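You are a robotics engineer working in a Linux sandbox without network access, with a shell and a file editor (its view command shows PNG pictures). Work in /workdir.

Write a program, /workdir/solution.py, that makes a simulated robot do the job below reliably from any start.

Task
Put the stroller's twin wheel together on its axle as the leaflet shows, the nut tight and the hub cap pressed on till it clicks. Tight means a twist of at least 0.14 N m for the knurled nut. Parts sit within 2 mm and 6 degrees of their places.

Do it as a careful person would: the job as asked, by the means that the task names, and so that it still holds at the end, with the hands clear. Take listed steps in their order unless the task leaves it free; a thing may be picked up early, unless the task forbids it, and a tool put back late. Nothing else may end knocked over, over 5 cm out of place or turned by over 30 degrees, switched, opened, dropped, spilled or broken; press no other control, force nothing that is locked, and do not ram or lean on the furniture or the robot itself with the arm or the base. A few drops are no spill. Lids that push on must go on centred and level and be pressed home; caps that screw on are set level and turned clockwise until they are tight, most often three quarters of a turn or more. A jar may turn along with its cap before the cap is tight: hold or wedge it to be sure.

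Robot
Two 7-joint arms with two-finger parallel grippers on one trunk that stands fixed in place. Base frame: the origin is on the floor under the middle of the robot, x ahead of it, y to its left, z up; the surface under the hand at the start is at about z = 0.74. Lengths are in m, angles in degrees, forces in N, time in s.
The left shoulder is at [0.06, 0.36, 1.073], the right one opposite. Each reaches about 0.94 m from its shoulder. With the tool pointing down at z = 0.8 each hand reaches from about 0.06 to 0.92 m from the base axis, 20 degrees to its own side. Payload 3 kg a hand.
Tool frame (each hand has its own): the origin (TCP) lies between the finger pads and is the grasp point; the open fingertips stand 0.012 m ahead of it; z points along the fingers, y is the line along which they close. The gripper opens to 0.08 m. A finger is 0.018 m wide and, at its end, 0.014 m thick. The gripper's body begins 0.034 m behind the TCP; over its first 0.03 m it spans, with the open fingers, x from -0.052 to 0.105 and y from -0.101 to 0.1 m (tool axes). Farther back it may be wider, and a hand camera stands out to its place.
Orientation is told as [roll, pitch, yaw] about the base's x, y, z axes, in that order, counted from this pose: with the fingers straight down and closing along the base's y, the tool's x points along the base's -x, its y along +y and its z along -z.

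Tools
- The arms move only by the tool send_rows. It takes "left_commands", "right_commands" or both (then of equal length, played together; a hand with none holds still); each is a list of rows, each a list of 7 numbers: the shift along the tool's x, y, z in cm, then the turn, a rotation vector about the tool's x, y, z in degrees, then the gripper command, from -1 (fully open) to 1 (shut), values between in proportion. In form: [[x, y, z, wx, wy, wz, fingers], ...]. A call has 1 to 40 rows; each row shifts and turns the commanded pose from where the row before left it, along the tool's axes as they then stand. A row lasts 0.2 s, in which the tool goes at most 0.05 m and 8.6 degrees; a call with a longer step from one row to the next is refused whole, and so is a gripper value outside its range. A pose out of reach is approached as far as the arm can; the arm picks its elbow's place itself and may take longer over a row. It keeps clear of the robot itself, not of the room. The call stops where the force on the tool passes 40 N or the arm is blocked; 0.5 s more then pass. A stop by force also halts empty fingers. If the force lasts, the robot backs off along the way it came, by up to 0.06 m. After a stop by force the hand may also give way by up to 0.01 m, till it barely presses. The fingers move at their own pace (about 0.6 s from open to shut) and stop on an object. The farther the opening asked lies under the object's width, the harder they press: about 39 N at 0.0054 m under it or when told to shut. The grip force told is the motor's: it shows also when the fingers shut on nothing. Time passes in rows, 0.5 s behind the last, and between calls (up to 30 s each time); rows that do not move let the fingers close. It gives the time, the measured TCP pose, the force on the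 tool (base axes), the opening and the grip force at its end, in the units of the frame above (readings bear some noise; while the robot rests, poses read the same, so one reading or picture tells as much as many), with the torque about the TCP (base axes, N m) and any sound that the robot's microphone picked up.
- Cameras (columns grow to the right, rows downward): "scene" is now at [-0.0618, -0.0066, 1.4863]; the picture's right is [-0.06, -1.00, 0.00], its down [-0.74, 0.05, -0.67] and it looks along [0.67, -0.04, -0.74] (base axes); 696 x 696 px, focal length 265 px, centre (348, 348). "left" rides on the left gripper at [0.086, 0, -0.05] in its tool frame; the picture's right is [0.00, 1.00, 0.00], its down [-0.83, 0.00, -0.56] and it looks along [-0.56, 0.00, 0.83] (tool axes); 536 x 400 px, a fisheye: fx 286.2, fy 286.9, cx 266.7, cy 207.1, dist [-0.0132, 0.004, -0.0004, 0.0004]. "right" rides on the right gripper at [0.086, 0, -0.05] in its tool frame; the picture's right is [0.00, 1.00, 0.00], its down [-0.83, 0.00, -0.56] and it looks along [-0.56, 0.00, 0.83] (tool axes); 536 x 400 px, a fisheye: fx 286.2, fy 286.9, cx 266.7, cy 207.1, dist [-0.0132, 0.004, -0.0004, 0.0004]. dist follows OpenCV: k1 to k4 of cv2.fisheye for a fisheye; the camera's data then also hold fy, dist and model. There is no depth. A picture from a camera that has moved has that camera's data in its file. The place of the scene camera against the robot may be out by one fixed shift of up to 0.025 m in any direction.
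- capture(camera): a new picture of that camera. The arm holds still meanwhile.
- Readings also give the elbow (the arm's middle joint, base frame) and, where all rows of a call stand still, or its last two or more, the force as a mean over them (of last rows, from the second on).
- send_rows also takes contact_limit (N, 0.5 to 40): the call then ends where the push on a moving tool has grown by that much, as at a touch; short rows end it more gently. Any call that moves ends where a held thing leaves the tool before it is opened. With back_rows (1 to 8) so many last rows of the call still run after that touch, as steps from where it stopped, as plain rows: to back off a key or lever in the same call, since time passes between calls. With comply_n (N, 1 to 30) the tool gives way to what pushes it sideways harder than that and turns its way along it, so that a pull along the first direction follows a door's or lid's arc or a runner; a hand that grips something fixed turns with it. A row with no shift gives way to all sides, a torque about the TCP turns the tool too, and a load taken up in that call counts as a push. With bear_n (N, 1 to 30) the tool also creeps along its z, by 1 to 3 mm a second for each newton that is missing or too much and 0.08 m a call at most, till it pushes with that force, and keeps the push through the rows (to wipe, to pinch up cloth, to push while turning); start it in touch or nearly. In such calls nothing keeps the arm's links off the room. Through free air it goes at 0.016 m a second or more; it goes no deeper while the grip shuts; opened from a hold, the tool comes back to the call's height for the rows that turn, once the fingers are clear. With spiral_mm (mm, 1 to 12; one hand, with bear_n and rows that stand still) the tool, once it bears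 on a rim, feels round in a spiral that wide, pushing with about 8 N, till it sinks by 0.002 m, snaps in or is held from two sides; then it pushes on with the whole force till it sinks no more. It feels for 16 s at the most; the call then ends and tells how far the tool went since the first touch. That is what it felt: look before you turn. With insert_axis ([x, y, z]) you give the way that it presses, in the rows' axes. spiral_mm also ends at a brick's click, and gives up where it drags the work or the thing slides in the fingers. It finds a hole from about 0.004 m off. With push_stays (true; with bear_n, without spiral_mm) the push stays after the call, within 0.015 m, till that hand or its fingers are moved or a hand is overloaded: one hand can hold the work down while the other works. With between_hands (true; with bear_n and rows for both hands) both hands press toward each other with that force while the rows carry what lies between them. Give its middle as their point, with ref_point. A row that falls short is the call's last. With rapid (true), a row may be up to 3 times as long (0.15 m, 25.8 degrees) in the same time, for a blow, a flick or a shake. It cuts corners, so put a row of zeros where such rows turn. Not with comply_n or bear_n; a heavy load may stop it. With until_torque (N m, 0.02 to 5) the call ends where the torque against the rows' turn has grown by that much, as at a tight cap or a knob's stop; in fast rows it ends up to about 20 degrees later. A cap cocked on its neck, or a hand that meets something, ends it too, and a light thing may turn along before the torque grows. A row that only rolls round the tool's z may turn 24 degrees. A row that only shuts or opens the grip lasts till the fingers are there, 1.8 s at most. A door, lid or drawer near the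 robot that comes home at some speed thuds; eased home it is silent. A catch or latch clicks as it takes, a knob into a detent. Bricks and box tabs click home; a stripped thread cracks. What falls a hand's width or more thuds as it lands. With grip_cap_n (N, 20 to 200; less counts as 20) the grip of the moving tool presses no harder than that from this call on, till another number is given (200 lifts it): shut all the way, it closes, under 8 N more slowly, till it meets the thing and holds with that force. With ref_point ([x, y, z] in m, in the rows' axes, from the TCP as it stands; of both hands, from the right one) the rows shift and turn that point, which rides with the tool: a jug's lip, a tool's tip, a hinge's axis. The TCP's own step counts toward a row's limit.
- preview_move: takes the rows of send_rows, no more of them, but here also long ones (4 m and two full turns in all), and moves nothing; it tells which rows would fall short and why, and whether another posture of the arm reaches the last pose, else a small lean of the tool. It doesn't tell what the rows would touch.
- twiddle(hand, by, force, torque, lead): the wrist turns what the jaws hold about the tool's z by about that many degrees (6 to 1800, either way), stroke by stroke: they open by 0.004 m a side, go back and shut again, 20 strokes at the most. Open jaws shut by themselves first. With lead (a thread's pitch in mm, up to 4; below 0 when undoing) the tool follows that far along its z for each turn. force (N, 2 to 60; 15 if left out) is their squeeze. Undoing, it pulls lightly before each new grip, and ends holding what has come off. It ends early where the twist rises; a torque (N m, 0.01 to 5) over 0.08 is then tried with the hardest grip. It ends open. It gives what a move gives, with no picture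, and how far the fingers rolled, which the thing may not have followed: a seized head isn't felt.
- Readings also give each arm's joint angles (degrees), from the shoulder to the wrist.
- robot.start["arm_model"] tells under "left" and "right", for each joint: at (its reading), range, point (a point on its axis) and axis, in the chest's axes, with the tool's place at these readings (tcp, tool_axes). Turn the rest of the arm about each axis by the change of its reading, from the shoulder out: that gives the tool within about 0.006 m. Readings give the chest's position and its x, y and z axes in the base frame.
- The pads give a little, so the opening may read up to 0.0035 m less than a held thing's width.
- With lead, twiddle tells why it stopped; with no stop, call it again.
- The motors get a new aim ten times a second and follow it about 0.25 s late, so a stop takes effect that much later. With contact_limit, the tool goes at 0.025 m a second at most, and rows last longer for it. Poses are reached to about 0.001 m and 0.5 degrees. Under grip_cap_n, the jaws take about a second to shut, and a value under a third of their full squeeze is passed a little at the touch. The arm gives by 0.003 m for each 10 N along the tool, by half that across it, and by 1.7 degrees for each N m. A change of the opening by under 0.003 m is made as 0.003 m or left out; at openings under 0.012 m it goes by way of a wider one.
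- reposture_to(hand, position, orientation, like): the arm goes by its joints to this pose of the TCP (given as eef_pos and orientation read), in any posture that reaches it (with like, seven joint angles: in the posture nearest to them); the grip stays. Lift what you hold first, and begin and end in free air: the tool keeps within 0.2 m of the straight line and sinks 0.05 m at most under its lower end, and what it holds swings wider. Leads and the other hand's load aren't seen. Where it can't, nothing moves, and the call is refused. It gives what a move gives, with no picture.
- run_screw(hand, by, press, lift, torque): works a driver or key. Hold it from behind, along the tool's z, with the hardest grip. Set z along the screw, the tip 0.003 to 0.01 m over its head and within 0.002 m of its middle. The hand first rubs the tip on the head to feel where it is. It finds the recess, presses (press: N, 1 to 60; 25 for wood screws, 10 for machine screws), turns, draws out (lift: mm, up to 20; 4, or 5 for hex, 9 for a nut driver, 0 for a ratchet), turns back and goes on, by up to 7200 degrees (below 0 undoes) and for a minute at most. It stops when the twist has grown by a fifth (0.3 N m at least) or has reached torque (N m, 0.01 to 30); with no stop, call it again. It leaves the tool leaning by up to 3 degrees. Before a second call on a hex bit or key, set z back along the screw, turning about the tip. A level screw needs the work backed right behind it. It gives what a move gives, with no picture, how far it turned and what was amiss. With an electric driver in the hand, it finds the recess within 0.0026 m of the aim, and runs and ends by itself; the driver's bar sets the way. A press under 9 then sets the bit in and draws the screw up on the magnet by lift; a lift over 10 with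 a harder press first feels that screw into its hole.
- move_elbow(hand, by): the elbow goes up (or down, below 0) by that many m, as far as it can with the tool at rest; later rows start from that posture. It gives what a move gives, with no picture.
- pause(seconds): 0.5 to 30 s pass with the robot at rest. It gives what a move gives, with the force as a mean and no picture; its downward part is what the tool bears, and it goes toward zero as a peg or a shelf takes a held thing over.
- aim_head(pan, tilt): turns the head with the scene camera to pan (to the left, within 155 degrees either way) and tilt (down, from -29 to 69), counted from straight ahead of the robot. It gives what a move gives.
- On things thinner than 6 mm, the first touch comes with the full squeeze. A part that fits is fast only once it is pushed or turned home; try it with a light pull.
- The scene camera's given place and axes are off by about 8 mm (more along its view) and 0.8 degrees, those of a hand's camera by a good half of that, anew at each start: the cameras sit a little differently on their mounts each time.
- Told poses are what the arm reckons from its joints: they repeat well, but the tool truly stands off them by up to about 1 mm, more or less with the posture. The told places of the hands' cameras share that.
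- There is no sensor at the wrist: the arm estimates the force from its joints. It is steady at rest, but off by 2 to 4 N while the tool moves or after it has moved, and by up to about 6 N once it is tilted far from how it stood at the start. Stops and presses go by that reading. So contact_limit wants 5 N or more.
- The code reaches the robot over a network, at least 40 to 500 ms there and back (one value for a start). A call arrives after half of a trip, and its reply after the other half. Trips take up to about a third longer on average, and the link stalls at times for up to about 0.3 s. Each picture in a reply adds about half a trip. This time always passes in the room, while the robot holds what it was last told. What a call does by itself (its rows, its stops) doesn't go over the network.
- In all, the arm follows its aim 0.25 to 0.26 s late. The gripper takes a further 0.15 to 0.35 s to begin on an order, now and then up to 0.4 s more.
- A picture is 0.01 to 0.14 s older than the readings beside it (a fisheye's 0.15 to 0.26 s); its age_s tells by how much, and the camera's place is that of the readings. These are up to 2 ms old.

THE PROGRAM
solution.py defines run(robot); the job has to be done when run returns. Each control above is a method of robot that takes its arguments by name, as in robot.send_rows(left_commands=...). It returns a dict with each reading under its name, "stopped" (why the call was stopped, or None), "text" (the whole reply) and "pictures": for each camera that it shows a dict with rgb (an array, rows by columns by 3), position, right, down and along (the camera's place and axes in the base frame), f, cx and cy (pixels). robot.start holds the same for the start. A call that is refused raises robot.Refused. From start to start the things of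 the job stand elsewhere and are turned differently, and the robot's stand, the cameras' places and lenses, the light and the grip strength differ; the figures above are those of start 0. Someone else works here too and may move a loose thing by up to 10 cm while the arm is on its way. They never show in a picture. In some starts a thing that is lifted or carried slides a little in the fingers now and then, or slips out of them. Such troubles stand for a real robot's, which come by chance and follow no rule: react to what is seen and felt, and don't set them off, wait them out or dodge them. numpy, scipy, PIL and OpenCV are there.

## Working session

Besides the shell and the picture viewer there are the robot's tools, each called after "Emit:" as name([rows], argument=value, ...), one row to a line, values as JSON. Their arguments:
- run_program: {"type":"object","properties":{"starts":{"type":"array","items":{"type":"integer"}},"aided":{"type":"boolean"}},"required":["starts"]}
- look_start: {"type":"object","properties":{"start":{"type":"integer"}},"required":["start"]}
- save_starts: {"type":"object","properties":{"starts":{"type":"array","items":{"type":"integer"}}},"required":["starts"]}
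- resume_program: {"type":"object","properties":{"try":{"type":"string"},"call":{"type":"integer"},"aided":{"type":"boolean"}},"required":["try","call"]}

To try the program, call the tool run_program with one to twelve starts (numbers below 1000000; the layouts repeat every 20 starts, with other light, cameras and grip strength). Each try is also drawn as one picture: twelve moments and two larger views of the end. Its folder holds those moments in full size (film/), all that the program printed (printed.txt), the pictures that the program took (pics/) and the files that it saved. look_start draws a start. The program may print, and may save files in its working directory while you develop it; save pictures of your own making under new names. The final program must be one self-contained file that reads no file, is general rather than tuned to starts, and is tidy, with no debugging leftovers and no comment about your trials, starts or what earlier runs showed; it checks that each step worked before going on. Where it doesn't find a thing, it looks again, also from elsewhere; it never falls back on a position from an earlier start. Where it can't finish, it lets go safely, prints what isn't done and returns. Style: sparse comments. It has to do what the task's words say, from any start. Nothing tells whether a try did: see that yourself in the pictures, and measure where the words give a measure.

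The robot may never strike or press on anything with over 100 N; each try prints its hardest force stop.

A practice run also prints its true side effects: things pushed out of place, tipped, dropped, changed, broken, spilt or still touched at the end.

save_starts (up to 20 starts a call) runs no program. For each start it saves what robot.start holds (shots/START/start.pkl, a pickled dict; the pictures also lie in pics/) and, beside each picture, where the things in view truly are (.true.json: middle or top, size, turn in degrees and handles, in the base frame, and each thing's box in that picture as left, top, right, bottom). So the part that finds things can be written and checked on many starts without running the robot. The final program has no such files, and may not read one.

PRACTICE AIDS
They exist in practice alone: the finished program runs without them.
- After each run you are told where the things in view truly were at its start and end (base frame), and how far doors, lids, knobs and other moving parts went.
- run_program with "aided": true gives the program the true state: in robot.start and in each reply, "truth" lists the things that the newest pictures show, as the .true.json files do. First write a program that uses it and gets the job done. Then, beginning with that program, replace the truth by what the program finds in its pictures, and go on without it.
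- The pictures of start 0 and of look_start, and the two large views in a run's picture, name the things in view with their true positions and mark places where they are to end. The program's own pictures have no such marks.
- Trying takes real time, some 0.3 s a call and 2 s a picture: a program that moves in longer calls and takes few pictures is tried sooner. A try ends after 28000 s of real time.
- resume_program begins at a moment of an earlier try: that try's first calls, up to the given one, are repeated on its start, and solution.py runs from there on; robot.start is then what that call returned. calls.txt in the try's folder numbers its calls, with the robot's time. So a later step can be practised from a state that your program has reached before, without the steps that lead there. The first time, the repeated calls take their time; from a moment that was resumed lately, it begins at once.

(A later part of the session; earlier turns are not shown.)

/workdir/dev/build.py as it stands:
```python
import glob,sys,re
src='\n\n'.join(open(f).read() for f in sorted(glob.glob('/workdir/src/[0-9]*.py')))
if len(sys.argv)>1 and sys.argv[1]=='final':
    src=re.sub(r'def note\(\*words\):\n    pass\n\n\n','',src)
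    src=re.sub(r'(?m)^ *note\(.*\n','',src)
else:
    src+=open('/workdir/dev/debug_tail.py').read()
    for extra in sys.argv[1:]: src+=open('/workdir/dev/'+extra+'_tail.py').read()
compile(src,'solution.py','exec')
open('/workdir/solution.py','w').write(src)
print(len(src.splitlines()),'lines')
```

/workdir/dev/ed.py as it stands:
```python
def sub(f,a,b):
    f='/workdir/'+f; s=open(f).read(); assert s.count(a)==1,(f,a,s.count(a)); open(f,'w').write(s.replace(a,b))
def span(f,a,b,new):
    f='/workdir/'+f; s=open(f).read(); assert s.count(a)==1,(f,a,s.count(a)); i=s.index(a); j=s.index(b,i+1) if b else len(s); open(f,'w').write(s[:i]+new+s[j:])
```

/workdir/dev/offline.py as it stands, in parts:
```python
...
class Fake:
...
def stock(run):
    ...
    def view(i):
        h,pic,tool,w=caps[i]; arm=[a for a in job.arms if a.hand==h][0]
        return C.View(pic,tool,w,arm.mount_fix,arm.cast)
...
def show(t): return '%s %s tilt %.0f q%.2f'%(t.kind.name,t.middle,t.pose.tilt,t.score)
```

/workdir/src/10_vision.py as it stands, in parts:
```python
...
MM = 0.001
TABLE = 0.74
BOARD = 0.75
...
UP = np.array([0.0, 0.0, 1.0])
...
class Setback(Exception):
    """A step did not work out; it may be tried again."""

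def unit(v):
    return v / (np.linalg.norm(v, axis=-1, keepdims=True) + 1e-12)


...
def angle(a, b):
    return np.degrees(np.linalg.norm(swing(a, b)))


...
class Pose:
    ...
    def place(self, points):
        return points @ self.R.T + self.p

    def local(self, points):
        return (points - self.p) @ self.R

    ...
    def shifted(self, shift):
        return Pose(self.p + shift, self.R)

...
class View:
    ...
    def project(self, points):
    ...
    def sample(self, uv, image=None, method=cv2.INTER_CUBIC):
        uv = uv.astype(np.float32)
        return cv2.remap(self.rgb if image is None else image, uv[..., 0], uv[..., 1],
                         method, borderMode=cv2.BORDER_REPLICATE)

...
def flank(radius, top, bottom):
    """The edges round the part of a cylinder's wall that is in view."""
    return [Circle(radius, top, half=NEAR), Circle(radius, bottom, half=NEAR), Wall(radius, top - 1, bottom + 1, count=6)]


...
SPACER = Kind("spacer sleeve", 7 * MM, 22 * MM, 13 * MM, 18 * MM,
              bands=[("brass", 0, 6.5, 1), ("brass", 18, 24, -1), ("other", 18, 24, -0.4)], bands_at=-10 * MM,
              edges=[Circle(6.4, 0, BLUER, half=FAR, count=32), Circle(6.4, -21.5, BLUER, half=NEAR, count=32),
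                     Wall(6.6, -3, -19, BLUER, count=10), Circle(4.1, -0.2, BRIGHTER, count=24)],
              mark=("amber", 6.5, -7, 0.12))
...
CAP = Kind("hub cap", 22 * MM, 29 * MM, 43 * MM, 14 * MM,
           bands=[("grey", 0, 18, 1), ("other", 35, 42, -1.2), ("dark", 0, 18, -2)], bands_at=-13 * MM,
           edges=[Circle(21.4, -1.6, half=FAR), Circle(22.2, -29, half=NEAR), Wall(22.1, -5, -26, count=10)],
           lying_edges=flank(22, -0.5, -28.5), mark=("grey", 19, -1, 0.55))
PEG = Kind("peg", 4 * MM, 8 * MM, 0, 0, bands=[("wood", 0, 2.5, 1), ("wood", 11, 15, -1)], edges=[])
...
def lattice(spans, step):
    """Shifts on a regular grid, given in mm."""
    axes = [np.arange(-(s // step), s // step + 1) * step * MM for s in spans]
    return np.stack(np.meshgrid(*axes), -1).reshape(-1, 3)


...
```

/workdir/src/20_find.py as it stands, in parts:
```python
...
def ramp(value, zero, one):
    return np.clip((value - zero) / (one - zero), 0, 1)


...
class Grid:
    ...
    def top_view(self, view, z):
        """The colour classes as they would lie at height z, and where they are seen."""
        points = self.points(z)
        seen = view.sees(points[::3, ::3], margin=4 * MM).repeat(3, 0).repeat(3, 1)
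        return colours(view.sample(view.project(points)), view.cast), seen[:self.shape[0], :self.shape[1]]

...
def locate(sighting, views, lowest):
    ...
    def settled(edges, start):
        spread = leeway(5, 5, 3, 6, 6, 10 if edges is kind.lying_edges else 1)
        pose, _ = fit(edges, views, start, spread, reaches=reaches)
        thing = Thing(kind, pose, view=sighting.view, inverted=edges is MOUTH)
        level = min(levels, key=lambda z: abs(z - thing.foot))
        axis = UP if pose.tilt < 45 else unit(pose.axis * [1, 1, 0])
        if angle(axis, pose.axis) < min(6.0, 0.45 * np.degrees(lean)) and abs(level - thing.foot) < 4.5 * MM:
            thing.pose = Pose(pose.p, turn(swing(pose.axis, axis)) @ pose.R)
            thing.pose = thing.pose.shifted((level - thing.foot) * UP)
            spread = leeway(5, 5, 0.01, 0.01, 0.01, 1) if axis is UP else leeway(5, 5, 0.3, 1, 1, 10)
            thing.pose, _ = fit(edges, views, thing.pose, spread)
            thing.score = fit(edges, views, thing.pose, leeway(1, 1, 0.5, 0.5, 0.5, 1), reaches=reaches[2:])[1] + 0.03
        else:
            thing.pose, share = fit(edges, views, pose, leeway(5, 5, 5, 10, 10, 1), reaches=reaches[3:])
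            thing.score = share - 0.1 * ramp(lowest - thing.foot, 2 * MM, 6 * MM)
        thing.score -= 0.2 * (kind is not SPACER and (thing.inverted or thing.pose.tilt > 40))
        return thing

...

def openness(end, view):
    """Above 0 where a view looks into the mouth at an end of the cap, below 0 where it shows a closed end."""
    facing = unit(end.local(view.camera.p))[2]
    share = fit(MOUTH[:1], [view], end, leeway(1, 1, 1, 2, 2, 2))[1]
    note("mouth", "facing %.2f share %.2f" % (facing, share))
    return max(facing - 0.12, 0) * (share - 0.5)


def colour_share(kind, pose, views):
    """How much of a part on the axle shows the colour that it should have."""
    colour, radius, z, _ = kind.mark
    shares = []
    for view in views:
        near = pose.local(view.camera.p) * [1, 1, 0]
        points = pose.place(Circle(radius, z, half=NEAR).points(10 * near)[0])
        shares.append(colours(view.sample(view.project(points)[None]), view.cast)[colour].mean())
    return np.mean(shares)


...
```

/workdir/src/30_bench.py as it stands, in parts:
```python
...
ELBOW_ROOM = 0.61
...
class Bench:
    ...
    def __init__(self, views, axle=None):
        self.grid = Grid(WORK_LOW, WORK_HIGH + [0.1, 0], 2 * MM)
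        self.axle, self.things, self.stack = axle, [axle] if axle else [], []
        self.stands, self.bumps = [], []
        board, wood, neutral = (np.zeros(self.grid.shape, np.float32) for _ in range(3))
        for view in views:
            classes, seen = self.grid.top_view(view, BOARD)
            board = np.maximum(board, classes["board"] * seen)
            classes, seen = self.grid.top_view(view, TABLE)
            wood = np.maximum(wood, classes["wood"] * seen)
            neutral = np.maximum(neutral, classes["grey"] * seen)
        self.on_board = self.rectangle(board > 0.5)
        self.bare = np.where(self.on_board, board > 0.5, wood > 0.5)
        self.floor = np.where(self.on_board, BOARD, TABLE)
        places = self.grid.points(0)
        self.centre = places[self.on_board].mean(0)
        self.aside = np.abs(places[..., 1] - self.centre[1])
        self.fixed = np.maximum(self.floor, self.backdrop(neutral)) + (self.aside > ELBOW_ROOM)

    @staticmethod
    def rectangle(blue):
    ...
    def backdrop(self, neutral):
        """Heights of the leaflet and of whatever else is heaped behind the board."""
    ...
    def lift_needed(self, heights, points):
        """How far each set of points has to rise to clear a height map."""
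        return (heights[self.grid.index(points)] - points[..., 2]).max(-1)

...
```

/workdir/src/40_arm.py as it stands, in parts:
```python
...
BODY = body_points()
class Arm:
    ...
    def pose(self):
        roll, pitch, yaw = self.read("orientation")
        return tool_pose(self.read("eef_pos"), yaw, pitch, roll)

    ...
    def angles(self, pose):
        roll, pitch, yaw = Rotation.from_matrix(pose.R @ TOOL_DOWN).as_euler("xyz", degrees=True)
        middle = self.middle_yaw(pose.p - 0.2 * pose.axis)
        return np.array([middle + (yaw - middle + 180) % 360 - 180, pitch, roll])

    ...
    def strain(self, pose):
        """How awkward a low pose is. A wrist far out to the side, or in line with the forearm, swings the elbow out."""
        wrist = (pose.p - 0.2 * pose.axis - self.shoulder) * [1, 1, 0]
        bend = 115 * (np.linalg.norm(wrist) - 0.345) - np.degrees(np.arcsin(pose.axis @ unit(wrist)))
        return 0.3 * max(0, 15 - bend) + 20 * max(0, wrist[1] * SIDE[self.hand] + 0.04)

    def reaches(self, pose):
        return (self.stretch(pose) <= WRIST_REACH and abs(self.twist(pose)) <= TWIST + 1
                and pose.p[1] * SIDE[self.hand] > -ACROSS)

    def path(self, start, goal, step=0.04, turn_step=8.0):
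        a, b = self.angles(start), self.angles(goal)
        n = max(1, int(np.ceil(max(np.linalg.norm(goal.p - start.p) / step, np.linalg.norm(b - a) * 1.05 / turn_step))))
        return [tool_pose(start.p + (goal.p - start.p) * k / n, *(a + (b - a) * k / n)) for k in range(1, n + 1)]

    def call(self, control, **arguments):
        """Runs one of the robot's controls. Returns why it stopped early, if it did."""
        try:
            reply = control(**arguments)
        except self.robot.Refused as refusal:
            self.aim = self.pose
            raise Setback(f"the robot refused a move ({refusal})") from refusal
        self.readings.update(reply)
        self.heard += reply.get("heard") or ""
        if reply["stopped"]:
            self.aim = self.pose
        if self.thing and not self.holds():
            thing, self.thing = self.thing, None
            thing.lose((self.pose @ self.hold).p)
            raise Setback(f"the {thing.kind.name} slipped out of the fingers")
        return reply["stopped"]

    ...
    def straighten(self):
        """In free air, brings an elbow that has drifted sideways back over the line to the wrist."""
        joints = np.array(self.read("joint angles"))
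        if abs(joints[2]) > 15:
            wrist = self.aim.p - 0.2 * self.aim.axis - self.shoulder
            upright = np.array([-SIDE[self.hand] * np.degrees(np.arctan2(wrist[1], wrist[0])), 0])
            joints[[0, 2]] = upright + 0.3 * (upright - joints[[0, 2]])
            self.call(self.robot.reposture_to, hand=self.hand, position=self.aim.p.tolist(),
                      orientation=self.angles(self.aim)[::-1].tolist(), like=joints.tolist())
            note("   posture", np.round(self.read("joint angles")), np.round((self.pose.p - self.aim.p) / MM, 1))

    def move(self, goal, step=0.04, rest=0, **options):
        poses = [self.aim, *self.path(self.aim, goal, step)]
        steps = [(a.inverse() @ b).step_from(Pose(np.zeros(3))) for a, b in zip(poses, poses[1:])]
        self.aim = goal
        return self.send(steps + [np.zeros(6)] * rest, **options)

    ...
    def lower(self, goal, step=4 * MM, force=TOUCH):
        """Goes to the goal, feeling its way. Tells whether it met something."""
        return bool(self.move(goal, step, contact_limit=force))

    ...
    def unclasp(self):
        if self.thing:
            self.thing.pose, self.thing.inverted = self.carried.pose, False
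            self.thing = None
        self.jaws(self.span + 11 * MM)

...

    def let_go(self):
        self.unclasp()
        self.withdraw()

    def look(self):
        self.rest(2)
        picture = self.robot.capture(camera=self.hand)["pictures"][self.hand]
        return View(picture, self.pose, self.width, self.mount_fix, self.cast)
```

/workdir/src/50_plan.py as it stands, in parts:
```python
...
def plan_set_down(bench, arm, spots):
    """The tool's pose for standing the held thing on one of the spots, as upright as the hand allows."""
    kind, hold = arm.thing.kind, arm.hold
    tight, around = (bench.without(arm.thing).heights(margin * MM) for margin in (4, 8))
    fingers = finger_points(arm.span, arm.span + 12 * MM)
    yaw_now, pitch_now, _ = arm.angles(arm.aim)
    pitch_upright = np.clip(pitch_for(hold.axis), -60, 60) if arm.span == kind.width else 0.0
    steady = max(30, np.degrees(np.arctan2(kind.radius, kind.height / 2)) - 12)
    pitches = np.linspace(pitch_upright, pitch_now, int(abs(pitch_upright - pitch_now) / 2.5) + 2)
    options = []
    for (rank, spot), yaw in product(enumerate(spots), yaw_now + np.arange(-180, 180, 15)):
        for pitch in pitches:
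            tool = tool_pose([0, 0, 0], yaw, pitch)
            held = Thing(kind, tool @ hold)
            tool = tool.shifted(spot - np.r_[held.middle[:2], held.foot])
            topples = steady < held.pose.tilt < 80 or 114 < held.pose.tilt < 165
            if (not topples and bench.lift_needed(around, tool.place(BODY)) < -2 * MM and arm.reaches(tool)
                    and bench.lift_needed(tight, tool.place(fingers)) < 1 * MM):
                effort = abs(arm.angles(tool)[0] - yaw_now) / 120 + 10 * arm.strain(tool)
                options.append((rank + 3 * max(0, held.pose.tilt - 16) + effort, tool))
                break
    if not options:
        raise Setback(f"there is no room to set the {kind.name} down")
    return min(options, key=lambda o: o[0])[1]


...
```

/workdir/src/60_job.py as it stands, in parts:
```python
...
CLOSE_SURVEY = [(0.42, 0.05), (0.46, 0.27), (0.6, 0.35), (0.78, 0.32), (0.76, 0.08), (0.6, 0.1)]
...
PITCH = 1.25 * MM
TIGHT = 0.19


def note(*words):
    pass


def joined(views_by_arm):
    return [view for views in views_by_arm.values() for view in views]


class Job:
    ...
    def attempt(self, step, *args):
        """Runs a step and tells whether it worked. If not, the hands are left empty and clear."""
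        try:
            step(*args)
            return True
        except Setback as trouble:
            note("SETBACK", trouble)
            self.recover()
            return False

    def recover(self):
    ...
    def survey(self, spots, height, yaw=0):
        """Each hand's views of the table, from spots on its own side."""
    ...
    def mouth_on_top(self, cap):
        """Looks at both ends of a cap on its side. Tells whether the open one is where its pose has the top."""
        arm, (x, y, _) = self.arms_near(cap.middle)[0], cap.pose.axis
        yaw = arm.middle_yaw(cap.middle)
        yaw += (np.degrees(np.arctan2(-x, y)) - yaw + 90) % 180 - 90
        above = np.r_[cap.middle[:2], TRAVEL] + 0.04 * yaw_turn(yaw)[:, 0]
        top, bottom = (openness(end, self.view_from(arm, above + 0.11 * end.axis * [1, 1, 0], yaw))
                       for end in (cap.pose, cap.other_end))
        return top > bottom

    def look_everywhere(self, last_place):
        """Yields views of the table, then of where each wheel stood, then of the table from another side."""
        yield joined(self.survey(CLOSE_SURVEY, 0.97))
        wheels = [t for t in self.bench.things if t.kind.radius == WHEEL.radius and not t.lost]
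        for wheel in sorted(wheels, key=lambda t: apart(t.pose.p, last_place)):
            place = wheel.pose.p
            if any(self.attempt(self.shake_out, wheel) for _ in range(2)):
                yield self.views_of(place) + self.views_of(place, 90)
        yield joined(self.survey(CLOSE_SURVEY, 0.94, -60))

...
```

```bash
cd /workdir/dev; export OMP_NUM_THREADS=1; cat > /tmp/e5.py <<'E'
import sys; sys.path.insert(0,'/workdir/dev')
from ed import *
V='src/10_vision.py'; F='src/20_find.py'; B='src/30_bench.py'; A='src/40_arm.py'; P='src/50_plan.py'; J='src/60_job.py'
sub(F,'''        thing.score -= 0.2 * (kind is not SPACER and (thing.inverted or thing.pose.tilt > 40))
''','''        if thing.inverted or thing.pose.tilt > 40:
            thing.score -= {SPACER: 0.0, CAP: 0.1}.get(kind, 0.2)
''')
sub(V,'flank(22, -0.5','flank(22.2, -0.5')
span(F,'def openness(','def colour_share(','''def openness(cap, end, view):
    """Above 0 where a view looks into the dark mouth of a cap on its side, below 0 where it shows the closed end."""
    patch = lattice((6, 6, 0), 3)
    face, wall = (view.sample(view.project(p)[None]).mean() for p in (end.place(patch), cap.middle + CAP.radius * UP + patch))
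    facing = unit(end.local(view.camera.p))[2]
    note("mouth", "facing %.2f ratio %.2f" % (facing, face / wall))
    return ramp(facing, 0.1, 0.3) * (0.4 - face / wall)


''')
sub(J,'''openness(end, self.view_from''','''openness(cap, end, self.view_from''')
sub(V,'''def unit(v):''','''class Refusal(Setback):
    """The robot would not make a move."""


def unit(v):''')
sub(A,'''raise Setback(f"the robot refused''','''raise Refusal(f"the robot refused''')
sub(A,'''            self.call(self.robot.reposture_to, hand=self.hand, position=self.aim.p.tolist(),
                      orientation=self.angles(self.aim)[::-1].tolist(), like=joints.tolist())
''','''            with suppress(Refusal):
                self.call(self.robot.reposture_to, hand=self.hand, position=self.aim.p.tolist(),
                          orientation=self.angles(self.aim)[::-1].tolist(), like=joints.tolist())
''')
sub(A,'''    def let_go(self):
        self.unclasp()
''','''    def let_go(self):
        """Opens and draws back. The cap can cling to a pad, so the fingers first slide down its wall."""
        wipe = self.thing and self.thing.kind is CAP and angle(self.aim.axis, -UP) < 25
        self.unclasp()
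        if wipe:
            self.lower(self.aim.shifted(-7 * MM * UP), 0.8 * MM, 8)
''')
sub(P,'''            if (not topples and bench.lift_needed(around, tool.place(BODY)) < -2 * MM and arm.reaches(tool)
                    and bench.lift_needed(tight, tool.place(fingers)) < 1 * MM):
                effort = abs(arm.angles(tool)[0] - yaw_now) / 120 + 10 * arm.strain(tool)
                options.append((rank + 3 * max(0, held.pose.tilt - 16) + effort, tool))
                break
''','''            if topples or bench.lift_needed(around, tool.place(BODY)) > -2 * MM or not arm.reaches(tool):
                continue
            drop = max(0, bench.lift_needed(tight, tool.place(fingers)))
            if drop < 5 * MM:
                effort = abs(arm.angles(tool)[0] - yaw_now) / 120 + 10 * arm.strain(tool)
                cost = rank + 3 * max(0, held.pose.tilt - 16) + 15 * max(0, drop / MM - 1) + effort
                options.append((cost, tool.shifted(drop * UP)))
            if drop < 1 * MM:
                break
''')
E
python3 /tmp/e5.py; sed -n '/^def plan_set_down/,/^def over/p' ../src/50_plan.py; bash lg.sh 025_start0 130 200 150 | grep -v posture; grep -h -A1 "took.*T\(90\|180\)" ../runs/025_start*/log.txt | grep -v "^--" | grep -c laid;  grep -h " laid" ../runs/025_start*/log.txt | grep -v " t0 " | sed 's/.*laid//; s/err.*//' | tr -s ' ' | awk -F'] \\[' '{print $2, $3}' | awk '{print $2,$4,$5,$6,$7}' | cut -c1-60 | sed 's/0\.[0-9,.-]* //' | tr '\n' '|'
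```

```text
def plan_set_down(bench, arm, spots):
    """The tool's pose for standing the held thing on one of the spots, as upright as the hand allows."""
    kind, hold = arm.thing.kind, arm.hold
    tight, around = (bench.without(arm.thing).heights(margin * MM) for margin in (4, 8))
    fingers = finger_points(arm.span, arm.span + 12 * MM)
    yaw_now, pitch_now, _ = arm.angles(arm.aim)
    pitch_upright = np.clip(pitch_for(hold.axis), -60, 60) if arm.span == kind.width else 0.0
    steady = max(30, np.degrees(np.arctan2(kind.radius, kind.height / 2)) - 12)
    pitches = np.linspace(pitch_upright, pitch_now, int(abs(pitch_upright - pitch_now) / 2.5) + 2)
    options = []
    for (rank, spot), yaw in product(enumerate(spots), yaw_now + np.arange(-180, 180, 15)):
        for pitch in pitches:
            tool = tool_pose([0, 0, 0], yaw, pitch)
            held = Thing(kind, tool @ hold)
            tool = tool.shifted(spot - np.r_[held.middle[:2], held.foot])
            topples = steady < held.pose.tilt < 80 or 114 < held.pose.tilt < 165
            if topples or bench.lift_needed(around, tool.place(BODY)) > -2 * MM or not arm.reaches(tool):
                continue
            drop = max(0, bench.lift_needed(tight, tool.place(fingers)))
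            if drop < 5 * MM:
                effort = abs(arm.angles(tool)[0] - yaw_now) / 120 + 10 * arm.strain(tool)
                cost = rank + 3 * max(0, held.pose.tilt - 16) + 15 * max(0, drop / MM - 1) + effort
                options.append((cost, tool.shifted(drop * UP)))
            if drop < 1 * MM:
                break
    if not options:
        raise Setback(f"there is no room to set the {kind.name} down")
    return min(options, key=lambda o: o[0])[1]


def over(place, yaw, hold):
#130 p27 took 0.0433 [cap 0.589,-0.325,0.7839 t180 err 0.0,0.7,18.9 T180]
#134 p27 SETBACK the robot refused a move (it found no way there; nothing moved)
#149 p29 axle right moved [-0.12 -0.01] share 0.97 [0.97 0.97]
#156 p31 inspect [cap 0.535,-0.350,0.7721 t90 q0.61 err -0.8,2.0,0.1 T90]
#162 p33 inspect [cap 0.535,-0.350,0.7716 t89 q0.58 err -1.0,2.0,-0.4 T90]
#165 p34 mouth facing 0.44 share 0.39
#168 p35 mouth facing 0.39 share 0.25
#168 p35 grip right [105. -30. -0.] open 0.061 firm 0 gr 0 cost 17.8 [cap 0.535,-0.350,0.7716 t89 q0.79 err -1.0,2.0,-0.4 T90]
#173 p36 pregrasp [0.11 0.05 0. ] share 0.74
#180 p36 took 0.0424 [cap 0.535,-0.350,0.7928 t93 err -1.3,2.1,20.8 T90]
#185 p36 laid [ 0.11 -1.04 -2.45] [90. 48. -0.] [cap 0.552,-0.347,0.7671 t14 err 16.1,4.9,-4.9 T90]
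#196 p38 inspect [cap 0.552,-0.345,0.7645 t0 q0.92 err -0.3,0.4,-0.5 T0]
#196 p38 grip right [50. -0. 0.] open 0.061 firm 1 gr 0 cost 0.5 [cap 0.552,-0.345,0.7645 t0 q0.79 err -0.3,0.4,-0.5 T0]
#200 p39 pregrasp [ 0.19 0.16 -0. ] share 0.81
32
48. cap t14 q0.00|53. cap t97 q0.00|53. cap t15 q0.00|nut 0.696,0.171,0.7650 t90 q0.00|48. nut t28 q0.00|48. nut t32 q0.00|48. sleev t25 q0.00|-28. cap t29 q0.00|53. cap t97 q0.00|55. cap t21 q0.00|-19. nut t29 q0.00|53. sleev t28 q0.00|21. sleev t81 q0.00|-33. cap t105 q0.00|55. cap t25 q0.00|53. cap t98 q0.00|53. cap t15 q0.00|-24. nut t32 q0.00|48. nut t21 q0.00|43. beari t26 q0.00|-33. cap t105 q0.00|53. cap t9 q0.00|55. cap t24 q0.00|48. nut t29 q0.00|53. cap t97 q0.00|53. cap t15 q0.00|53. cap t97 q0.00|53. cap t15 q0.00|sleev 0.744,0.299,0.7633 t90 q0.00|48. sleev t21 q0.00|53. cap t97 q0.00|53. cap t97 q0.00|53. cap t26 q0.00|48. nut t34 q0.00|-33. cap t105 q0.00|48. cap t15 q0.00|53. cap t23 q0.00|48. sleev t26 q0.00|53. cap t97 q0.00|45. beari t25 q0.00|-7. sleev t82 q0.00|2. sleev t81 q0.00|2. sleev t80 q0.00|55. sleev t24 q0.00|53. cap t22 q0.00|53. cap t98 q0.00|55. cap t28 q0.00|-11. beari t41 q0.00|-33. cap t106 q0.00|48. cap t15 q0.00|55. cap t101 q0.00|43. beari t23 q0.00|43. beari t25 q0.00|48. sleev t27 q0.00|
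```

```bash
cd /workdir/dev; export OMP_NUM_THREADS=1; cat > /tmp/e6.py <<'E'
import sys; sys.path.insert(0,'/workdir/dev')
from ed import *
V='src/10_vision.py'; F='src/20_find.py'; B='src/30_bench.py'; A='src/40_arm.py'; P='src/50_plan.py'; J='src/60_job.py'
span(B,'''        board, wood, neutral = (np.zeros''','''        self.floor =''','''        self.on_board = self.rectangle(self.surface(views, "board", BOARD) > 0.5)
        self.map_bare(views)
''')
sub(B,'''self.backdrop(neutral)) + (self.aside > ELBOW_ROOM)
''','''self.backdrop(self.surface(views, "grey", TABLE)))
        self.fixed += self.aside > ELBOW_ROOM

    def surface(self, views, colour, z):
        """Where any of the views shows a colour at that height."""
        return np.max([classes[colour] * seen for classes, seen in (self.grid.top_view(v, z) for v in views)], 0)

    def map_bare(self, views):
        self.bare = np.where(self.on_board, self.surface(views, "board", BOARD), self.surface(views, "wood", TABLE)) > 0.5
''')
sub(J,'''        yield joined(self.survey(CLOSE_SURVEY, 0.97))
''','''        views = joined(self.survey(CLOSE_SURVEY, 0.97))
        self.bench.map_bare(views)
        yield views
''')
sub(J,'''        except Setback as trouble:
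            note("SETBACK", trouble)''','''        except TROUBLES as trouble:
            note("SETBACK", trouble)''')
sub(J,'''    except Setback as trouble:
        job.recover()''','''    except TROUBLES as trouble:
        job.recover()''')
sub(J,'''TIGHT = 0.19
''','''TIGHT = 0.19
TROUBLES = (Setback, ValueError, IndexError, cv2.error)
''')
E
python3 /tmp/e6.py; sed -n 15,45p ../src/30_bench.py; ls ../runs/023_start310; cat ../runs/023_start310/printed.txt; grep -n -i -E "force|stop" ../runs/023_start310/calls.txt | head; python3 - <<'E'
from offline import *
import time; t=time.time()
j=stock('025_start9'); print(time.time()-t,[show(t) for t in j.bench.things], j.bench.fixed.dtype)
E
```

```text
class Bench:
    """What is known of the table: its surfaces, what stands at the back and where the parts are."""

    def __init__(self, views, axle=None):
        self.grid = Grid(WORK_LOW, WORK_HIGH + [0.1, 0], 2 * MM)
        self.axle, self.things, self.stack = axle, [axle] if axle else [], []
        self.stands, self.bumps = [], []
        self.on_board = self.rectangle(self.surface(views, "board", BOARD) > 0.5)
        self.map_bare(views)
        self.floor = np.where(self.on_board, BOARD, TABLE)
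        places = self.grid.points(0)
        self.centre = places[self.on_board].mean(0)
        self.aside = np.abs(places[..., 1] - self.centre[1])
        self.fixed = np.maximum(self.floor, self.backdrop(self.surface(views, "grey", TABLE)))
        self.fixed += self.aside > ELBOW_ROOM

    def surface(self, views, colour, z):
        """Where any of the views shows a colour at that height."""
        return np.max([classes[colour] * seen for classes, seen in (self.grid.top_view(v, z) for v in views)], 0)

    def map_bare(self, views):
        self.bare = np.where(self.on_board, self.surface(views, "board", BOARD), self.surface(views, "wood", TABLE)) > 0.5

    @staticmethod
    def rectangle(blue):
        blue = cv2.morphologyEx(blue.astype(np.uint8), cv2.MORPH_OPEN, np.ones((5, 5), np.uint8))
        count, labels, stats, _ = cv2.connectedComponentsWithStats(blue)
        if count < 2:
            raise Setback("the board with the parts is not to be seen")
        areas = stats[1:, cv2.CC_STAT_AREA]
        large = np.isin(labels, 1 + np.flatnonzero(areas > 0.2 * areas.max()))
calls.txt
film
film.png
pics
printed.txt
solution.py
The twin wheel is assembled, with the nut tight and the cap clicked on.
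7.89121150970459 ['axle wheel [ 0.618 -0.064  0.763] tilt 0 q0.00', 'loose wheel [ 0.72  -0.281  0.763] tilt 0 q0.80', 'leg bracket [ 0.772 -0.054  0.766] tilt 0 q0.79', 'brake ring [ 0.368 -0.019  0.744] tilt 0 q0.78', 'washer [0.572 0.215 0.76 ] tilt 0 q0.83', 'washer [0.572 0.16  0.76 ] tilt 0 q0.81', 'washer [0.572 0.271 0.76 ] tilt 0 q0.81', 'bearing [0.643 0.255 0.762] tilt 0 q0.85', 'bearing [0.643 0.196 0.762] tilt 0 q0.83', 'hub cap [ 0.554 -0.411  0.765] tilt 0 q0.75', 'spacer sleeve [0.608 0.203 0.761] tilt 0 q0.65', 'knurled nut [ 0.518 -0.035  0.756] tilt 0 q0.61'] float64
```

```bash
cd /workdir; python3 dev/build.py
```

```text
1924 lines
```

Emit:
run_program(starts=[308,318,310,404,407,412,420,422,423,429,431,435], aided=true)

```text
start 308: the program ran to its end; ended at 1516 s after 817 calls; force stops 1, the hardest at 40 N; side effects: none; picture: runs/028_start308/film.png
truly, at the start (base frame, m): axle wheel middle [0.576, 0.07, 0.804], turned 138.0 degrees; brake ring middle [0.546, -0.105, 0.744], turned 91.0 degrees; nylon washer middle [0.673, 0.21, 0.759], turned -90.0 degrees; ball bearing middle [0.743, 0.245, 0.761], turned -90.0 degrees; spacer sleeve middle [0.721, 0.191, 0.761], turned -102.0 degrees; ball bearing middle [0.743, 0.305, 0.761], turned -90.0 degrees; nylon washer middle [0.673, 0.265, 0.759], turned -90.0 degrees; loose wheel middle [0.807, -0.179, 0.763], turned 89.0 degrees; nylon washer middle [0.673, 0.32, 0.759], turned -90.0 degrees; leg bracket middle [0.854, 0.155, 0.766], turned 85.0 degrees; knurled nut middle [0.697, -0.113, 0.756], turned 59.0 degrees; hub cap middle [0.619, -0.378, 0.765], turned 66.0 degrees; blue work board middle [0.758, -0.015, 0.749], turned -90.0 degrees
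truly, at the end (base frame, m): axle wheel middle [0.523, 0.081, 0.797], turned 136.0 degrees; brake ring middle [0.523, 0.081, 0.77], turned 112.0 degrees; loose wheel middle [0.523, 0.081, 0.828], turned 127.0 degrees; nylon washer middle [0.523, 0.081, 0.843], turned 164.0 degrees; leg bracket middle [0.522, 0.082, 0.795], turned -49.0 degrees; knurled nut middle [0.523, 0.081, 0.852], turned -147.0 degrees; hub cap middle [0.523, 0.081, 0.849], turned 119.0 degrees
The twin wheel is assembled, with the nut tight and the cap clicked on.
cpu 23 s; flags:  spirals 4

start 318: the program ran to its end; ended at 1328 s after 879 calls; force stops 0; side effects: none; picture: runs/028_start318/film.png
truly, at the start (base frame, m): axle wheel middle [0.523, -0.019, 0.803], turned -22.0 degrees; brake ring middle [0.695, 0.084, 0.754], turned -141.0 degrees; nylon washer middle [0.62, 0.163, 0.759], turned -89.0 degrees; ball bearing middle [0.689, 0.199, 0.761], turned -89.0 degrees; spacer sleeve middle [0.795, 0.289, 0.761], turned 45.0 degrees; ball bearing middle [0.688, 0.259, 0.761], turned -89.0 degrees; nylon washer middle [0.619, 0.218, 0.759], turned -89.0 degrees; loose wheel middle [0.776, -0.189, 0.763], turned -167.0 degrees; nylon washer middle [0.618, 0.273, 0.759], turned -89.0 degrees; leg bracket middle [0.83, 0.04, 0.766], turned 79.0 degrees; knurled nut middle [0.609, -0.178, 0.756], turned -146.0 degrees; hub cap middle [0.605, -0.382, 0.765], turned 42.0 degrees; blue work board middle [0.709, -0.06, 0.749], turned -89.0 degrees
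truly, at the end (base frame, m): axle wheel middle [0.46, -0.044, 0.797], turned -14.0 degrees; brake ring middle [0.46, -0.044, 0.77], turned -154.0 degrees; loose wheel middle [0.46, -0.044, 0.828], turned -125.0 degrees; nylon washer middle [0.46, -0.044, 0.843], turned -36.0 degrees; leg bracket middle [0.46, -0.042, 0.795], turned -119.0 degrees; knurled nut middle [0.46, -0.044, 0.852], turned -22.0 degrees; hub cap middle [0.46, -0.044, 0.849], turned 96.0 degrees; blue work board middle [0.709, -0.06, 0.749], turned -89.0 degrees
The twin wheel is assembled, with the nut tight and the cap clicked on.
cpu 26 s; flags: #237 p43  bearing slipped out of the fingers spirals 4

start 310: the program ran to its end; ended at 1515 s after 879 calls; force stops 2, the hardest at 40 N; side effects: none; picture: runs/028_start310/film.png
truly, at the start (base frame, m): axle wheel middle [0.533, -0.069, 0.804], turned -85.0 degrees; brake ring middle [0.654, 0.076, 0.754], turned -54.0 degrees; nylon washer middle [0.623, 0.16, 0.759], turned -90.0 degrees; ball bearing middle [0.693, 0.195, 0.761], turned -90.0 degrees; spacer sleeve middle [0.753, 0.18, 0.761], turned -69.0 degrees; ball bearing middle [0.693, 0.255, 0.761], turned -90.0 degrees; nylon washer middle [0.623, 0.215, 0.759], turned -90.0 degrees; loose wheel middle [0.755, -0.157, 0.763], turned -152.0 degrees; nylon washer middle [0.623, 0.27, 0.759], turned -90.0 degrees; leg bracket middle [0.838, 0.1, 0.766], turned -93.0 degrees; knurled nut middle [0.618, -0.21, 0.756], turned -90.0 degrees; hub cap middle [0.651, -0.435, 0.765], turned -170.0 degrees; blue work board middle [0.708, -0.065, 0.749], turned -90.0 degrees
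truly, at the end (base frame, m): axle wheel middle [0.462, -0.026, 0.797], turned -86.0 degrees; brake ring middle [0.462, -0.026, 0.77], turned -86.0 degrees; loose wheel middle [0.463, -0.026, 0.828], turned -128.0 degrees; nylon washer middle [0.462, -0.026, 0.843], turned -145.0 degrees; leg bracket middle [0.463, -0.024, 0.795], turned -100.0 degrees; knurled nut middle [0.462, -0.026, 0.852], turned 54.0 degrees; hub cap middle [0.463, -0.026, 0.849], turned -115.0 degrees; blue work board middle [0.708, -0.065, 0.749], turned -90.0 degrees
truly, parts that move: shoe proofer bottle trigger turns from 0 (shut) to 20 (open) degrees: -0 at the start, -0 to -0 on the way, -0 at the end
The twin wheel is assembled, with the nut tight and the cap clicked on.
cpu 25 s; flags: #45 p11  left camera's views of the axle wheel do not agree | #365 p71 !! stopped in row 1 (left hand): the force on the tool passed its limit at 4 | #366 p71  fingers closed to 6 mm on the leg bracket spirals 4

start 404: the program ran to its end; ended at 1644 s after 871 calls; force stops 0; side effects: none; picture: runs/028_start404/film.png
truly, at the start (base frame, m): axle wheel middle [0.618, -0.065, 0.807], turned -90.0 degrees; brake ring middle [0.621, 0.081, 0.754], turned -56.0 degrees; nylon washer middle [0.573, 0.16, 0.759], turned -90.0 degrees; ball bearing middle [0.643, 0.195, 0.761], turned -90.0 degrees; spacer sleeve middle [0.756, 0.191, 0.761], turned 159.0 degrees; ball bearing middle [0.643, 0.255, 0.761], turned -90.0 degrees; nylon washer middle [0.573, 0.215, 0.759], turned -90.0 degrees; loose wheel middle [0.693, -0.265, 0.763], turned -70.0 degrees; nylon washer middle [0.573, 0.27, 0.759], turned -90.0 degrees; leg bracket middle [0.779, 0.04, 0.766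], turned -103.0 degrees; knurled nut middle [0.515, -0.097, 0.756], turned -43.0 degrees; hub cap middle [0.531, -0.42, 0.765], turned -70.0 degrees; blue work board middle [0.658, -0.065, 0.749], turned -90.0 degrees; orange toddler top middle [0.929, 0.318, 0.764], its own corners (two of the hem, then the upper outer ends) [[0.942, 0.414, 0.745], [1.017, 0.232, 0.743], [0.953, 0.275, 0.748], [0.874, 0.312, 0.743]], the middle of its top edge [0.995, 0.342, 0.741], 20% lying open
truly, at the end (base frame, m): axle wheel middle [0.619, -0.066, 0.807], turned -90.0 degrees; brake ring middle [0.619, -0.066, 0.78], turned -78.0 degrees; loose wheel middle [0.619, -0.066, 0.838], turned -47.0 degrees; leg bracket middle [0.619, -0.064, 0.805], turned -79.0 degrees; knurled nut middle [0.619, -0.066, 0.862], turned 81.0 degrees; hub cap middle [0.619, -0.066, 0.859], turned -13.0 degrees; blue work board middle [0.659, -0.066, 0.749], turned -90.0 degrees
The twin wheel is assembled, with the nut tight and the cap clicked on.
cpu 25 s; flags: #560 p100  washer slipped out of the fingers | #804 p123  hub cap is not where it was spirals 1

start 407: the program ran to its end; ended at 1303 s after 844 calls; force stops 0; side effects: none; picture: runs/028_start407/film.png
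truly, at the start (base frame, m): axle wheel middle [0.6, -0.04, 0.807], turned -87.0 degrees; brake ring middle [0.689, 0.077, 0.754], turned -84.0 degrees; nylon washer middle [0.623, 0.16, 0.759], turned -90.0 degrees; ball bearing middle [0.693, 0.195, 0.761], turned -90.0 degrees; spacer sleeve middle [0.757, 0.193, 0.761], turned 20.0 degrees; ball bearing middle [0.693, 0.255, 0.761], turned -90.0 degrees; nylon washer middle [0.623, 0.215, 0.759], turned -90.0 degrees; loose wheel middle [0.791, -0.229, 0.763], turned 84.0 degrees; nylon washer middle [0.623, 0.27, 0.759], turned -90.0 degrees; leg bracket middle [0.829, 0.069, 0.766], turned -107.0 degrees; knurled nut middle [0.489, -0.099, 0.746], turned 118.0 degrees; hub cap middle [0.683, -0.373, 0.765], turned 93.0 degrees; blue work board middle [0.708, -0.065, 0.749], turned -90.0 degrees; twin wheel leaflet middle [0.989, -0.114, 0.873], turned -90.0 degrees
truly, at the end (base frame, m): axle wheel middle [0.601, -0.039, 0.807], turned -86.0 degrees; brake ring middle [0.601, -0.038, 0.78], turned -106.0 degrees; loose wheel middle [0.601, -0.038, 0.838], turned 115.0 degrees; nylon washer middle [0.601, -0.038, 0.853], turned -62.0 degrees; leg bracket middle [0.602, -0.037, 0.805], turned -98.0 degrees; knurled nut middle [0.601, -0.039, 0.862], turned -101.0 degrees; hub cap middle [0.601, -0.038, 0.859], turned 144.0 degrees; blue work board middle [0.709, -0.064, 0.749], turned -90.0 degrees
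The twin wheel is assembled, with the nut tight and the cap clicked on.
cpu 23 s; flags: #508 p90  loose wheel slipped out of the fingers spirals 0

start 412: the program ran to its end; ended at 1154 s after 772 calls; force stops 0; side effects: none; picture: runs/028_start412/film.png
truly, at the start (base frame, m): axle wheel middle [0.668, -0.065, 0.807], turned -90.0 degrees; brake ring middle [0.486, -0.084, 0.744], turned 110.0 degrees; nylon washer middle [0.623, 0.16, 0.759], turned -90.0 degrees; ball bearing middle [0.693, 0.195, 0.761], turned -90.0 degrees; spacer sleeve middle [0.699, 0.069, 0.761], turned -13.0 degrees; ball bearing middle [0.693, 0.255, 0.761], turned -90.0 degrees; nylon washer middle [0.623, 0.215, 0.759], turned -90.0 degrees; loose wheel middle [0.718, -0.245, 0.763], turned 7.0 degrees; nylon washer middle [0.623, 0.27, 0.759], turned -90.0 degrees; leg bracket middle [0.778, 0.082, 0.766], turned -82.0 degrees; knurled nut middle [0.521, -0.009, 0.746], turned -32.0 degrees; hub cap middle [0.563, -0.388, 0.765], turned 22.0 degrees; blue work board middle [0.708, -0.065, 0.749], turned -90.0 degrees
truly, at the end (base frame, m): axle wheel middle [0.671, -0.066, 0.807], turned -88.0 degrees; brake ring middle [0.671, -0.067, 0.78], turned 122.0 degrees; loose wheel middle [0.671, -0.066, 0.838], turned 20.0 degrees; leg bracket middle [0.672, -0.065, 0.805], turned -101.0 degrees; knurled nut middle [0.671, -0.066, 0.862], turned 85.0 degrees; hub cap middle [0.671, -0.066, 0.859], turned 73.0 degrees; blue work board middle [0.709, -0.065, 0.749], turned -90.0 degrees
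The twin wheel is assembled, with the nut tight and the cap clicked on.
cpu 22 s; flags:  spirals 2

start 420: the program ran to its end; ended at 1294 s after 814 calls; force stops 0; side effects: none; picture: runs/028_start420/film.png
truly, at the start (base frame, m): axle wheel middle [0.618, -0.015, 0.807], turned -90.0 degrees; brake ring middle [0.481, 0.009, 0.744], turned 44.0 degrees; nylon washer middle [0.573, 0.21, 0.759], turned -90.0 degrees; ball bearing middle [0.643, 0.245, 0.761], turned -90.0 degrees; spacer sleeve middle [0.775, 0.257, 0.761], turned -20.0 degrees; ball bearing middle [0.643, 0.305, 0.761], turned -90.0 degrees; nylon washer middle [0.573, 0.265, 0.759], turned -90.0 degrees; loose wheel middle [0.693, -0.215, 0.763], turned -70.0 degrees; nylon washer middle [0.573, 0.32, 0.759], turned -90.0 degrees; leg bracket middle [0.763, 0.017, 0.766], turned -104.0 degrees; knurled nut middle [0.558, 0.091, 0.756], turned 163.0 degrees; hub cap middle [0.561, -0.407, 0.765], turned -38.0 degrees; blue work board middle [0.658, -0.015, 0.749], turned -90.0 degrees; twin wheel leaflet middle [0.939, -0.03, 0.873], turned -90.0 degrees
truly, at the end (base frame, m): axle wheel middle [0.621, -0.013, 0.807], turned -93.0 degrees; brake ring middle [0.621, -0.013, 0.78], turned -39.0 degrees; loose wheel middle [0.621, -0.013, 0.838], turned -42.0 degrees; leg bracket middle [0.622, -0.012, 0.805], turned -102.0 degrees; knurled nut middle [0.621, -0.013, 0.862], turned -70.0 degrees; hub cap middle [0.621, -0.013, 0.859], turned 15.0 degrees
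The twin wheel is assembled, with the nut tight and the cap clicked on.
cpu 22 s; flags:  spirals 2

start 422: the program ran to its end; ended at 1385 s after 885 calls; force stops 0; side effects: none; picture: runs/028_start422/film.png
truly, at the start (base frame, m): axle wheel middle [0.718, -0.015, 0.807], turned -90.0 degrees; brake ring middle [0.551, 0.047, 0.744], turned 43.0 degrees; nylon washer middle [0.673, 0.21, 0.759], turned -90.0 degrees; ball bearing middle [0.743, 0.245, 0.761], turned -90.0 degrees; spacer sleeve middle [0.796, 0.276, 0.761], turned 178.0 degrees; ball bearing middle [0.743, 0.305, 0.761], turned -90.0 degrees; nylon washer middle [0.673, 0.265, 0.759], turned -90.0 degrees; loose wheel middle [0.846, -0.212, 0.763], turned -175.0 degrees; nylon washer middle [0.673, 0.32, 0.759], turned -90.0 degrees; leg bracket middle [0.848, 0.108, 0.766], turned 84.0 degrees; knurled nut middle [0.571, -0.108, 0.746], turned -166.0 degrees; hub cap middle [0.629, -0.355, 0.765], turned -158.0 degrees
truly, at the end (base frame, m): axle wheel middle [0.719, -0.014, 0.807], turned -91.0 degrees; brake ring middle [0.719, -0.014, 0.78], turned 33.0 degrees; loose wheel middle [0.719, -0.014, 0.838], turned -112.0 degrees; nylon washer middle [0.719, -0.014, 0.853], turned -131.0 degrees; leg bracket middle [0.719, -0.012, 0.805], turned -78.0 degrees; knurled nut middle [0.719, -0.014, 0.862], turned 10.0 degrees; hub cap middle [0.719, -0.014, 0.859], turned -115.0 degrees
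The twin wheel is assembled, with the nut tight and the cap clicked on.
cpu 25 s; flags: #318 p59  leg bracket is not where it was | #680 p128  knurled nut slipped out of the fingers spirals 1

start 423: the program ran to its end; ended at 1404 s after 916 calls; force stops 0; side effects: none; picture: runs/028_start423/film.png
truly, at the start (base frame, m): axle wheel middle [0.668, 0.035, 0.807], turned -90.0 degrees; brake ring middle [0.585, 0.17, 0.754], turned -171.0 degrees; nylon washer middle [0.623, 0.26, 0.759], turned -90.0 degrees; ball bearing middle [0.693, 0.295, 0.761], turned -90.0 degrees; spacer sleeve middle [0.874, 0.257, 0.746], turned -91.0 degrees; ball bearing middle [0.693, 0.355, 0.761], turned -90.0 degrees; nylon washer middle [0.623, 0.315, 0.759], turned -90.0 degrees; loose wheel middle [0.767, -0.177, 0.763], turned -122.0 degrees; nylon washer middle [0.623, 0.37, 0.759], turned -90.0 degrees; leg bracket middle [0.821, 0.135, 0.766], turned 108.0 degrees; knurled nut middle [0.552, -0.036, 0.753], turned 58.0 degrees; hub cap middle [0.706, -0.323, 0.765], turned 47.0 degrees; blue work board middle [0.708, 0.035, 0.749], turned -90.0 degrees; twin wheel leaflet middle [0.984, -0.027, 0.873], turned -91.0 degrees
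truly, at the end (base frame, m): axle wheel middle [0.671, 0.039, 0.807], turned -93.0 degrees; brake ring middle [0.67, 0.04, 0.78], turned 152.0 degrees; loose wheel middle [0.671, 0.04, 0.838], turned -91.0 degrees; nylon washer middle [0.671, 0.04, 0.853], turned -66.0 degrees; leg bracket middle [0.671, 0.041, 0.805], turned -133.0 degrees; knurled nut middle [0.671, 0.039, 0.862], turned -166.0 degrees; hub cap middle [0.671, 0.04, 0.859], turned 90.0 degrees
The twin wheel is assembled, with the nut tight and the cap clicked on.
cpu 26 s; flags:  spirals 1

start 429: the program ran to its end; ended at 1256 s after 844 calls; force stops 0; side effects: none; picture: runs/028_start429/film.png
truly, at the start (base frame, m): axle wheel middle [0.618, -0.065, 0.807], turned -90.0 degrees; brake ring middle [0.369, -0.016, 0.744], turned 60.0 degrees; nylon washer middle [0.573, 0.16, 0.759], turned -90.0 degrees; ball bearing middle [0.643, 0.195, 0.761], turned -90.0 degrees; spacer sleeve middle [0.608, 0.204, 0.761], turned 9.0 degrees; ball bearing middle [0.643, 0.255, 0.761], turned -90.0 degrees; nylon washer middle [0.573, 0.215, 0.759], turned -90.0 degrees; loose wheel middle [0.721, -0.282, 0.763], turned 126.0 degrees; nylon washer middle [0.573, 0.27, 0.759], turned -90.0 degrees; leg bracket middle [0.772, -0.046, 0.766], turned 114.0 degrees; knurled nut middle [0.518, -0.035, 0.756], turned -86.0 degrees; hub cap middle [0.551, -0.416, 0.765], turned -164.0 degrees; blue work board middle [0.658, -0.065, 0.749], turned -90.0 degrees
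truly, at the end (base frame, m): axle wheel middle [0.619, -0.066, 0.807], turned -93.0 degrees; brake ring middle [0.619, -0.066, 0.78], turned 44.0 degrees; loose wheel middle [0.619, -0.066, 0.838], turned 165.0 degrees; leg bracket middle [0.62, -0.065, 0.805], turned -129.0 degrees; knurled nut middle [0.619, -0.066, 0.862], turned 32.0 degrees; hub cap middle [0.619, -0.066, 0.859], turned -111.0 degrees; blue work board middle [0.659, -0.065, 0.749], turned -90.0 degrees
The twin wheel is assembled, with the nut tight and the cap clicked on.
cpu 25 s; flags: #80 p20  brake ring is not where it was | #389 p74  bearing slipped out of the fingers | #581 p107  washer slipped out of the fingers spirals 0

start 431: the program ran to its end; ended at 1483 s after 839 calls; force stops 0; side effects: none; picture: runs/028_start431/film.png
truly, at the start (base frame, m): axle wheel middle [0.668, -0.065, 0.807], turned -90.0 degrees; brake ring middle [0.574, 0.067, 0.754], turned 75.0 degrees; nylon washer middle [0.623, 0.16, 0.759], turned -90.0 degrees; ball bearing middle [0.693, 0.195, 0.761], turned -90.0 degrees; spacer sleeve middle [0.835, 0.196, 0.761], turned -113.0 degrees; ball bearing middle [0.693, 0.255, 0.761], turned -90.0 degrees; nylon washer middle [0.623, 0.215, 0.759], turned -90.0 degrees; loose wheel middle [0.77, -0.257, 0.763], turned -116.0 degrees; nylon washer middle [0.623, 0.27, 0.759], turned -90.0 degrees; leg bracket middle [0.81, 0.02, 0.766], turned 80.0 degrees; knurled nut middle [0.513, -0.081, 0.746], turned 68.0 degrees; hub cap middle [0.592, -0.379, 0.765], turned 150.0 degrees; blue work board middle [0.708, -0.065, 0.749], turned -90.0 degrees
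truly, at the end (base frame, m): axle wheel middle [0.669, -0.064, 0.807], turned -89.0 degrees; brake ring middle [0.669, -0.063, 0.78], turned 55.0 degrees; loose wheel middle [0.669, -0.064, 0.838], turned -75.0 degrees; nylon washer middle [0.669, -0.064, 0.853], turned -130.0 degrees; leg bracket middle [0.669, -0.062, 0.805], turned -100.0 degrees; knurled nut middle [0.669, -0.064, 0.862], turned -109.0 degrees; hub cap middle [0.669, -0.064, 0.859], turned -160.0 degrees; blue work board middle [0.709, -0.064, 0.749], turned -90.0 degrees
The twin wheel is assembled, with the nut tight and the cap clicked on.
cpu 22 s; flags:  spirals 0

start 435: the program ran to its end; ended at 1307 s after 866 calls; force stops 0; side effects: none; picture: runs/028_start435/film.png
truly, at the start (base frame, m): axle wheel middle [0.59, -0.138, 0.805], turned -167.0 degrees; brake ring middle [0.671, 0.095, 0.754], turned 2.0 degrees; nylon washer middle [0.673, 0.21, 0.759], turned -90.0 degrees; ball bearing middle [0.743, 0.245, 0.761], turned -90.0 degrees; spacer sleeve middle [0.884, 0.288, 0.761], turned -147.0 degrees; ball bearing middle [0.743, 0.305, 0.761], turned -90.0 degrees; nylon washer middle [0.673, 0.265, 0.759], turned -90.0 degrees; loose wheel middle [0.793, -0.215, 0.763], turned -70.0 degrees; nylon washer middle [0.673, 0.32, 0.759], turned -90.0 degrees; leg bracket middle [0.788, -0.022, 0.766], turned 7.0 degrees; knurled nut middle [0.617, 0.018, 0.756], turned 108.0 degrees; hub cap middle [0.698, -0.371, 0.765], turned 90.0 degrees
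truly, at the end (base frame, m): axle wheel middle [0.463, -0.079, 0.797], turned -173.0 degrees; brake ring middle [0.463, -0.079, 0.77], turned -26.0 degrees; loose wheel middle [0.463, -0.079, 0.828], turned -47.0 degrees; leg bracket middle [0.462, -0.078, 0.795], turned -80.0 degrees; knurled nut middle [0.463, -0.079, 0.852], turned -90.0 degrees; hub cap middle [0.463, -0.079, 0.849], turned 144.0 degrees
truly, parts that move: shoe proofer bottle trigger turns from 0 (shut) to 20 (open) degrees: -0 at the start, -0 to -0 on the way, -0 at the end
The twin wheel is assembled, with the nut tight and the cap clicked on.
cpu 23 s; flags: #796 p117  hub cap is not where it was spirals 5
```

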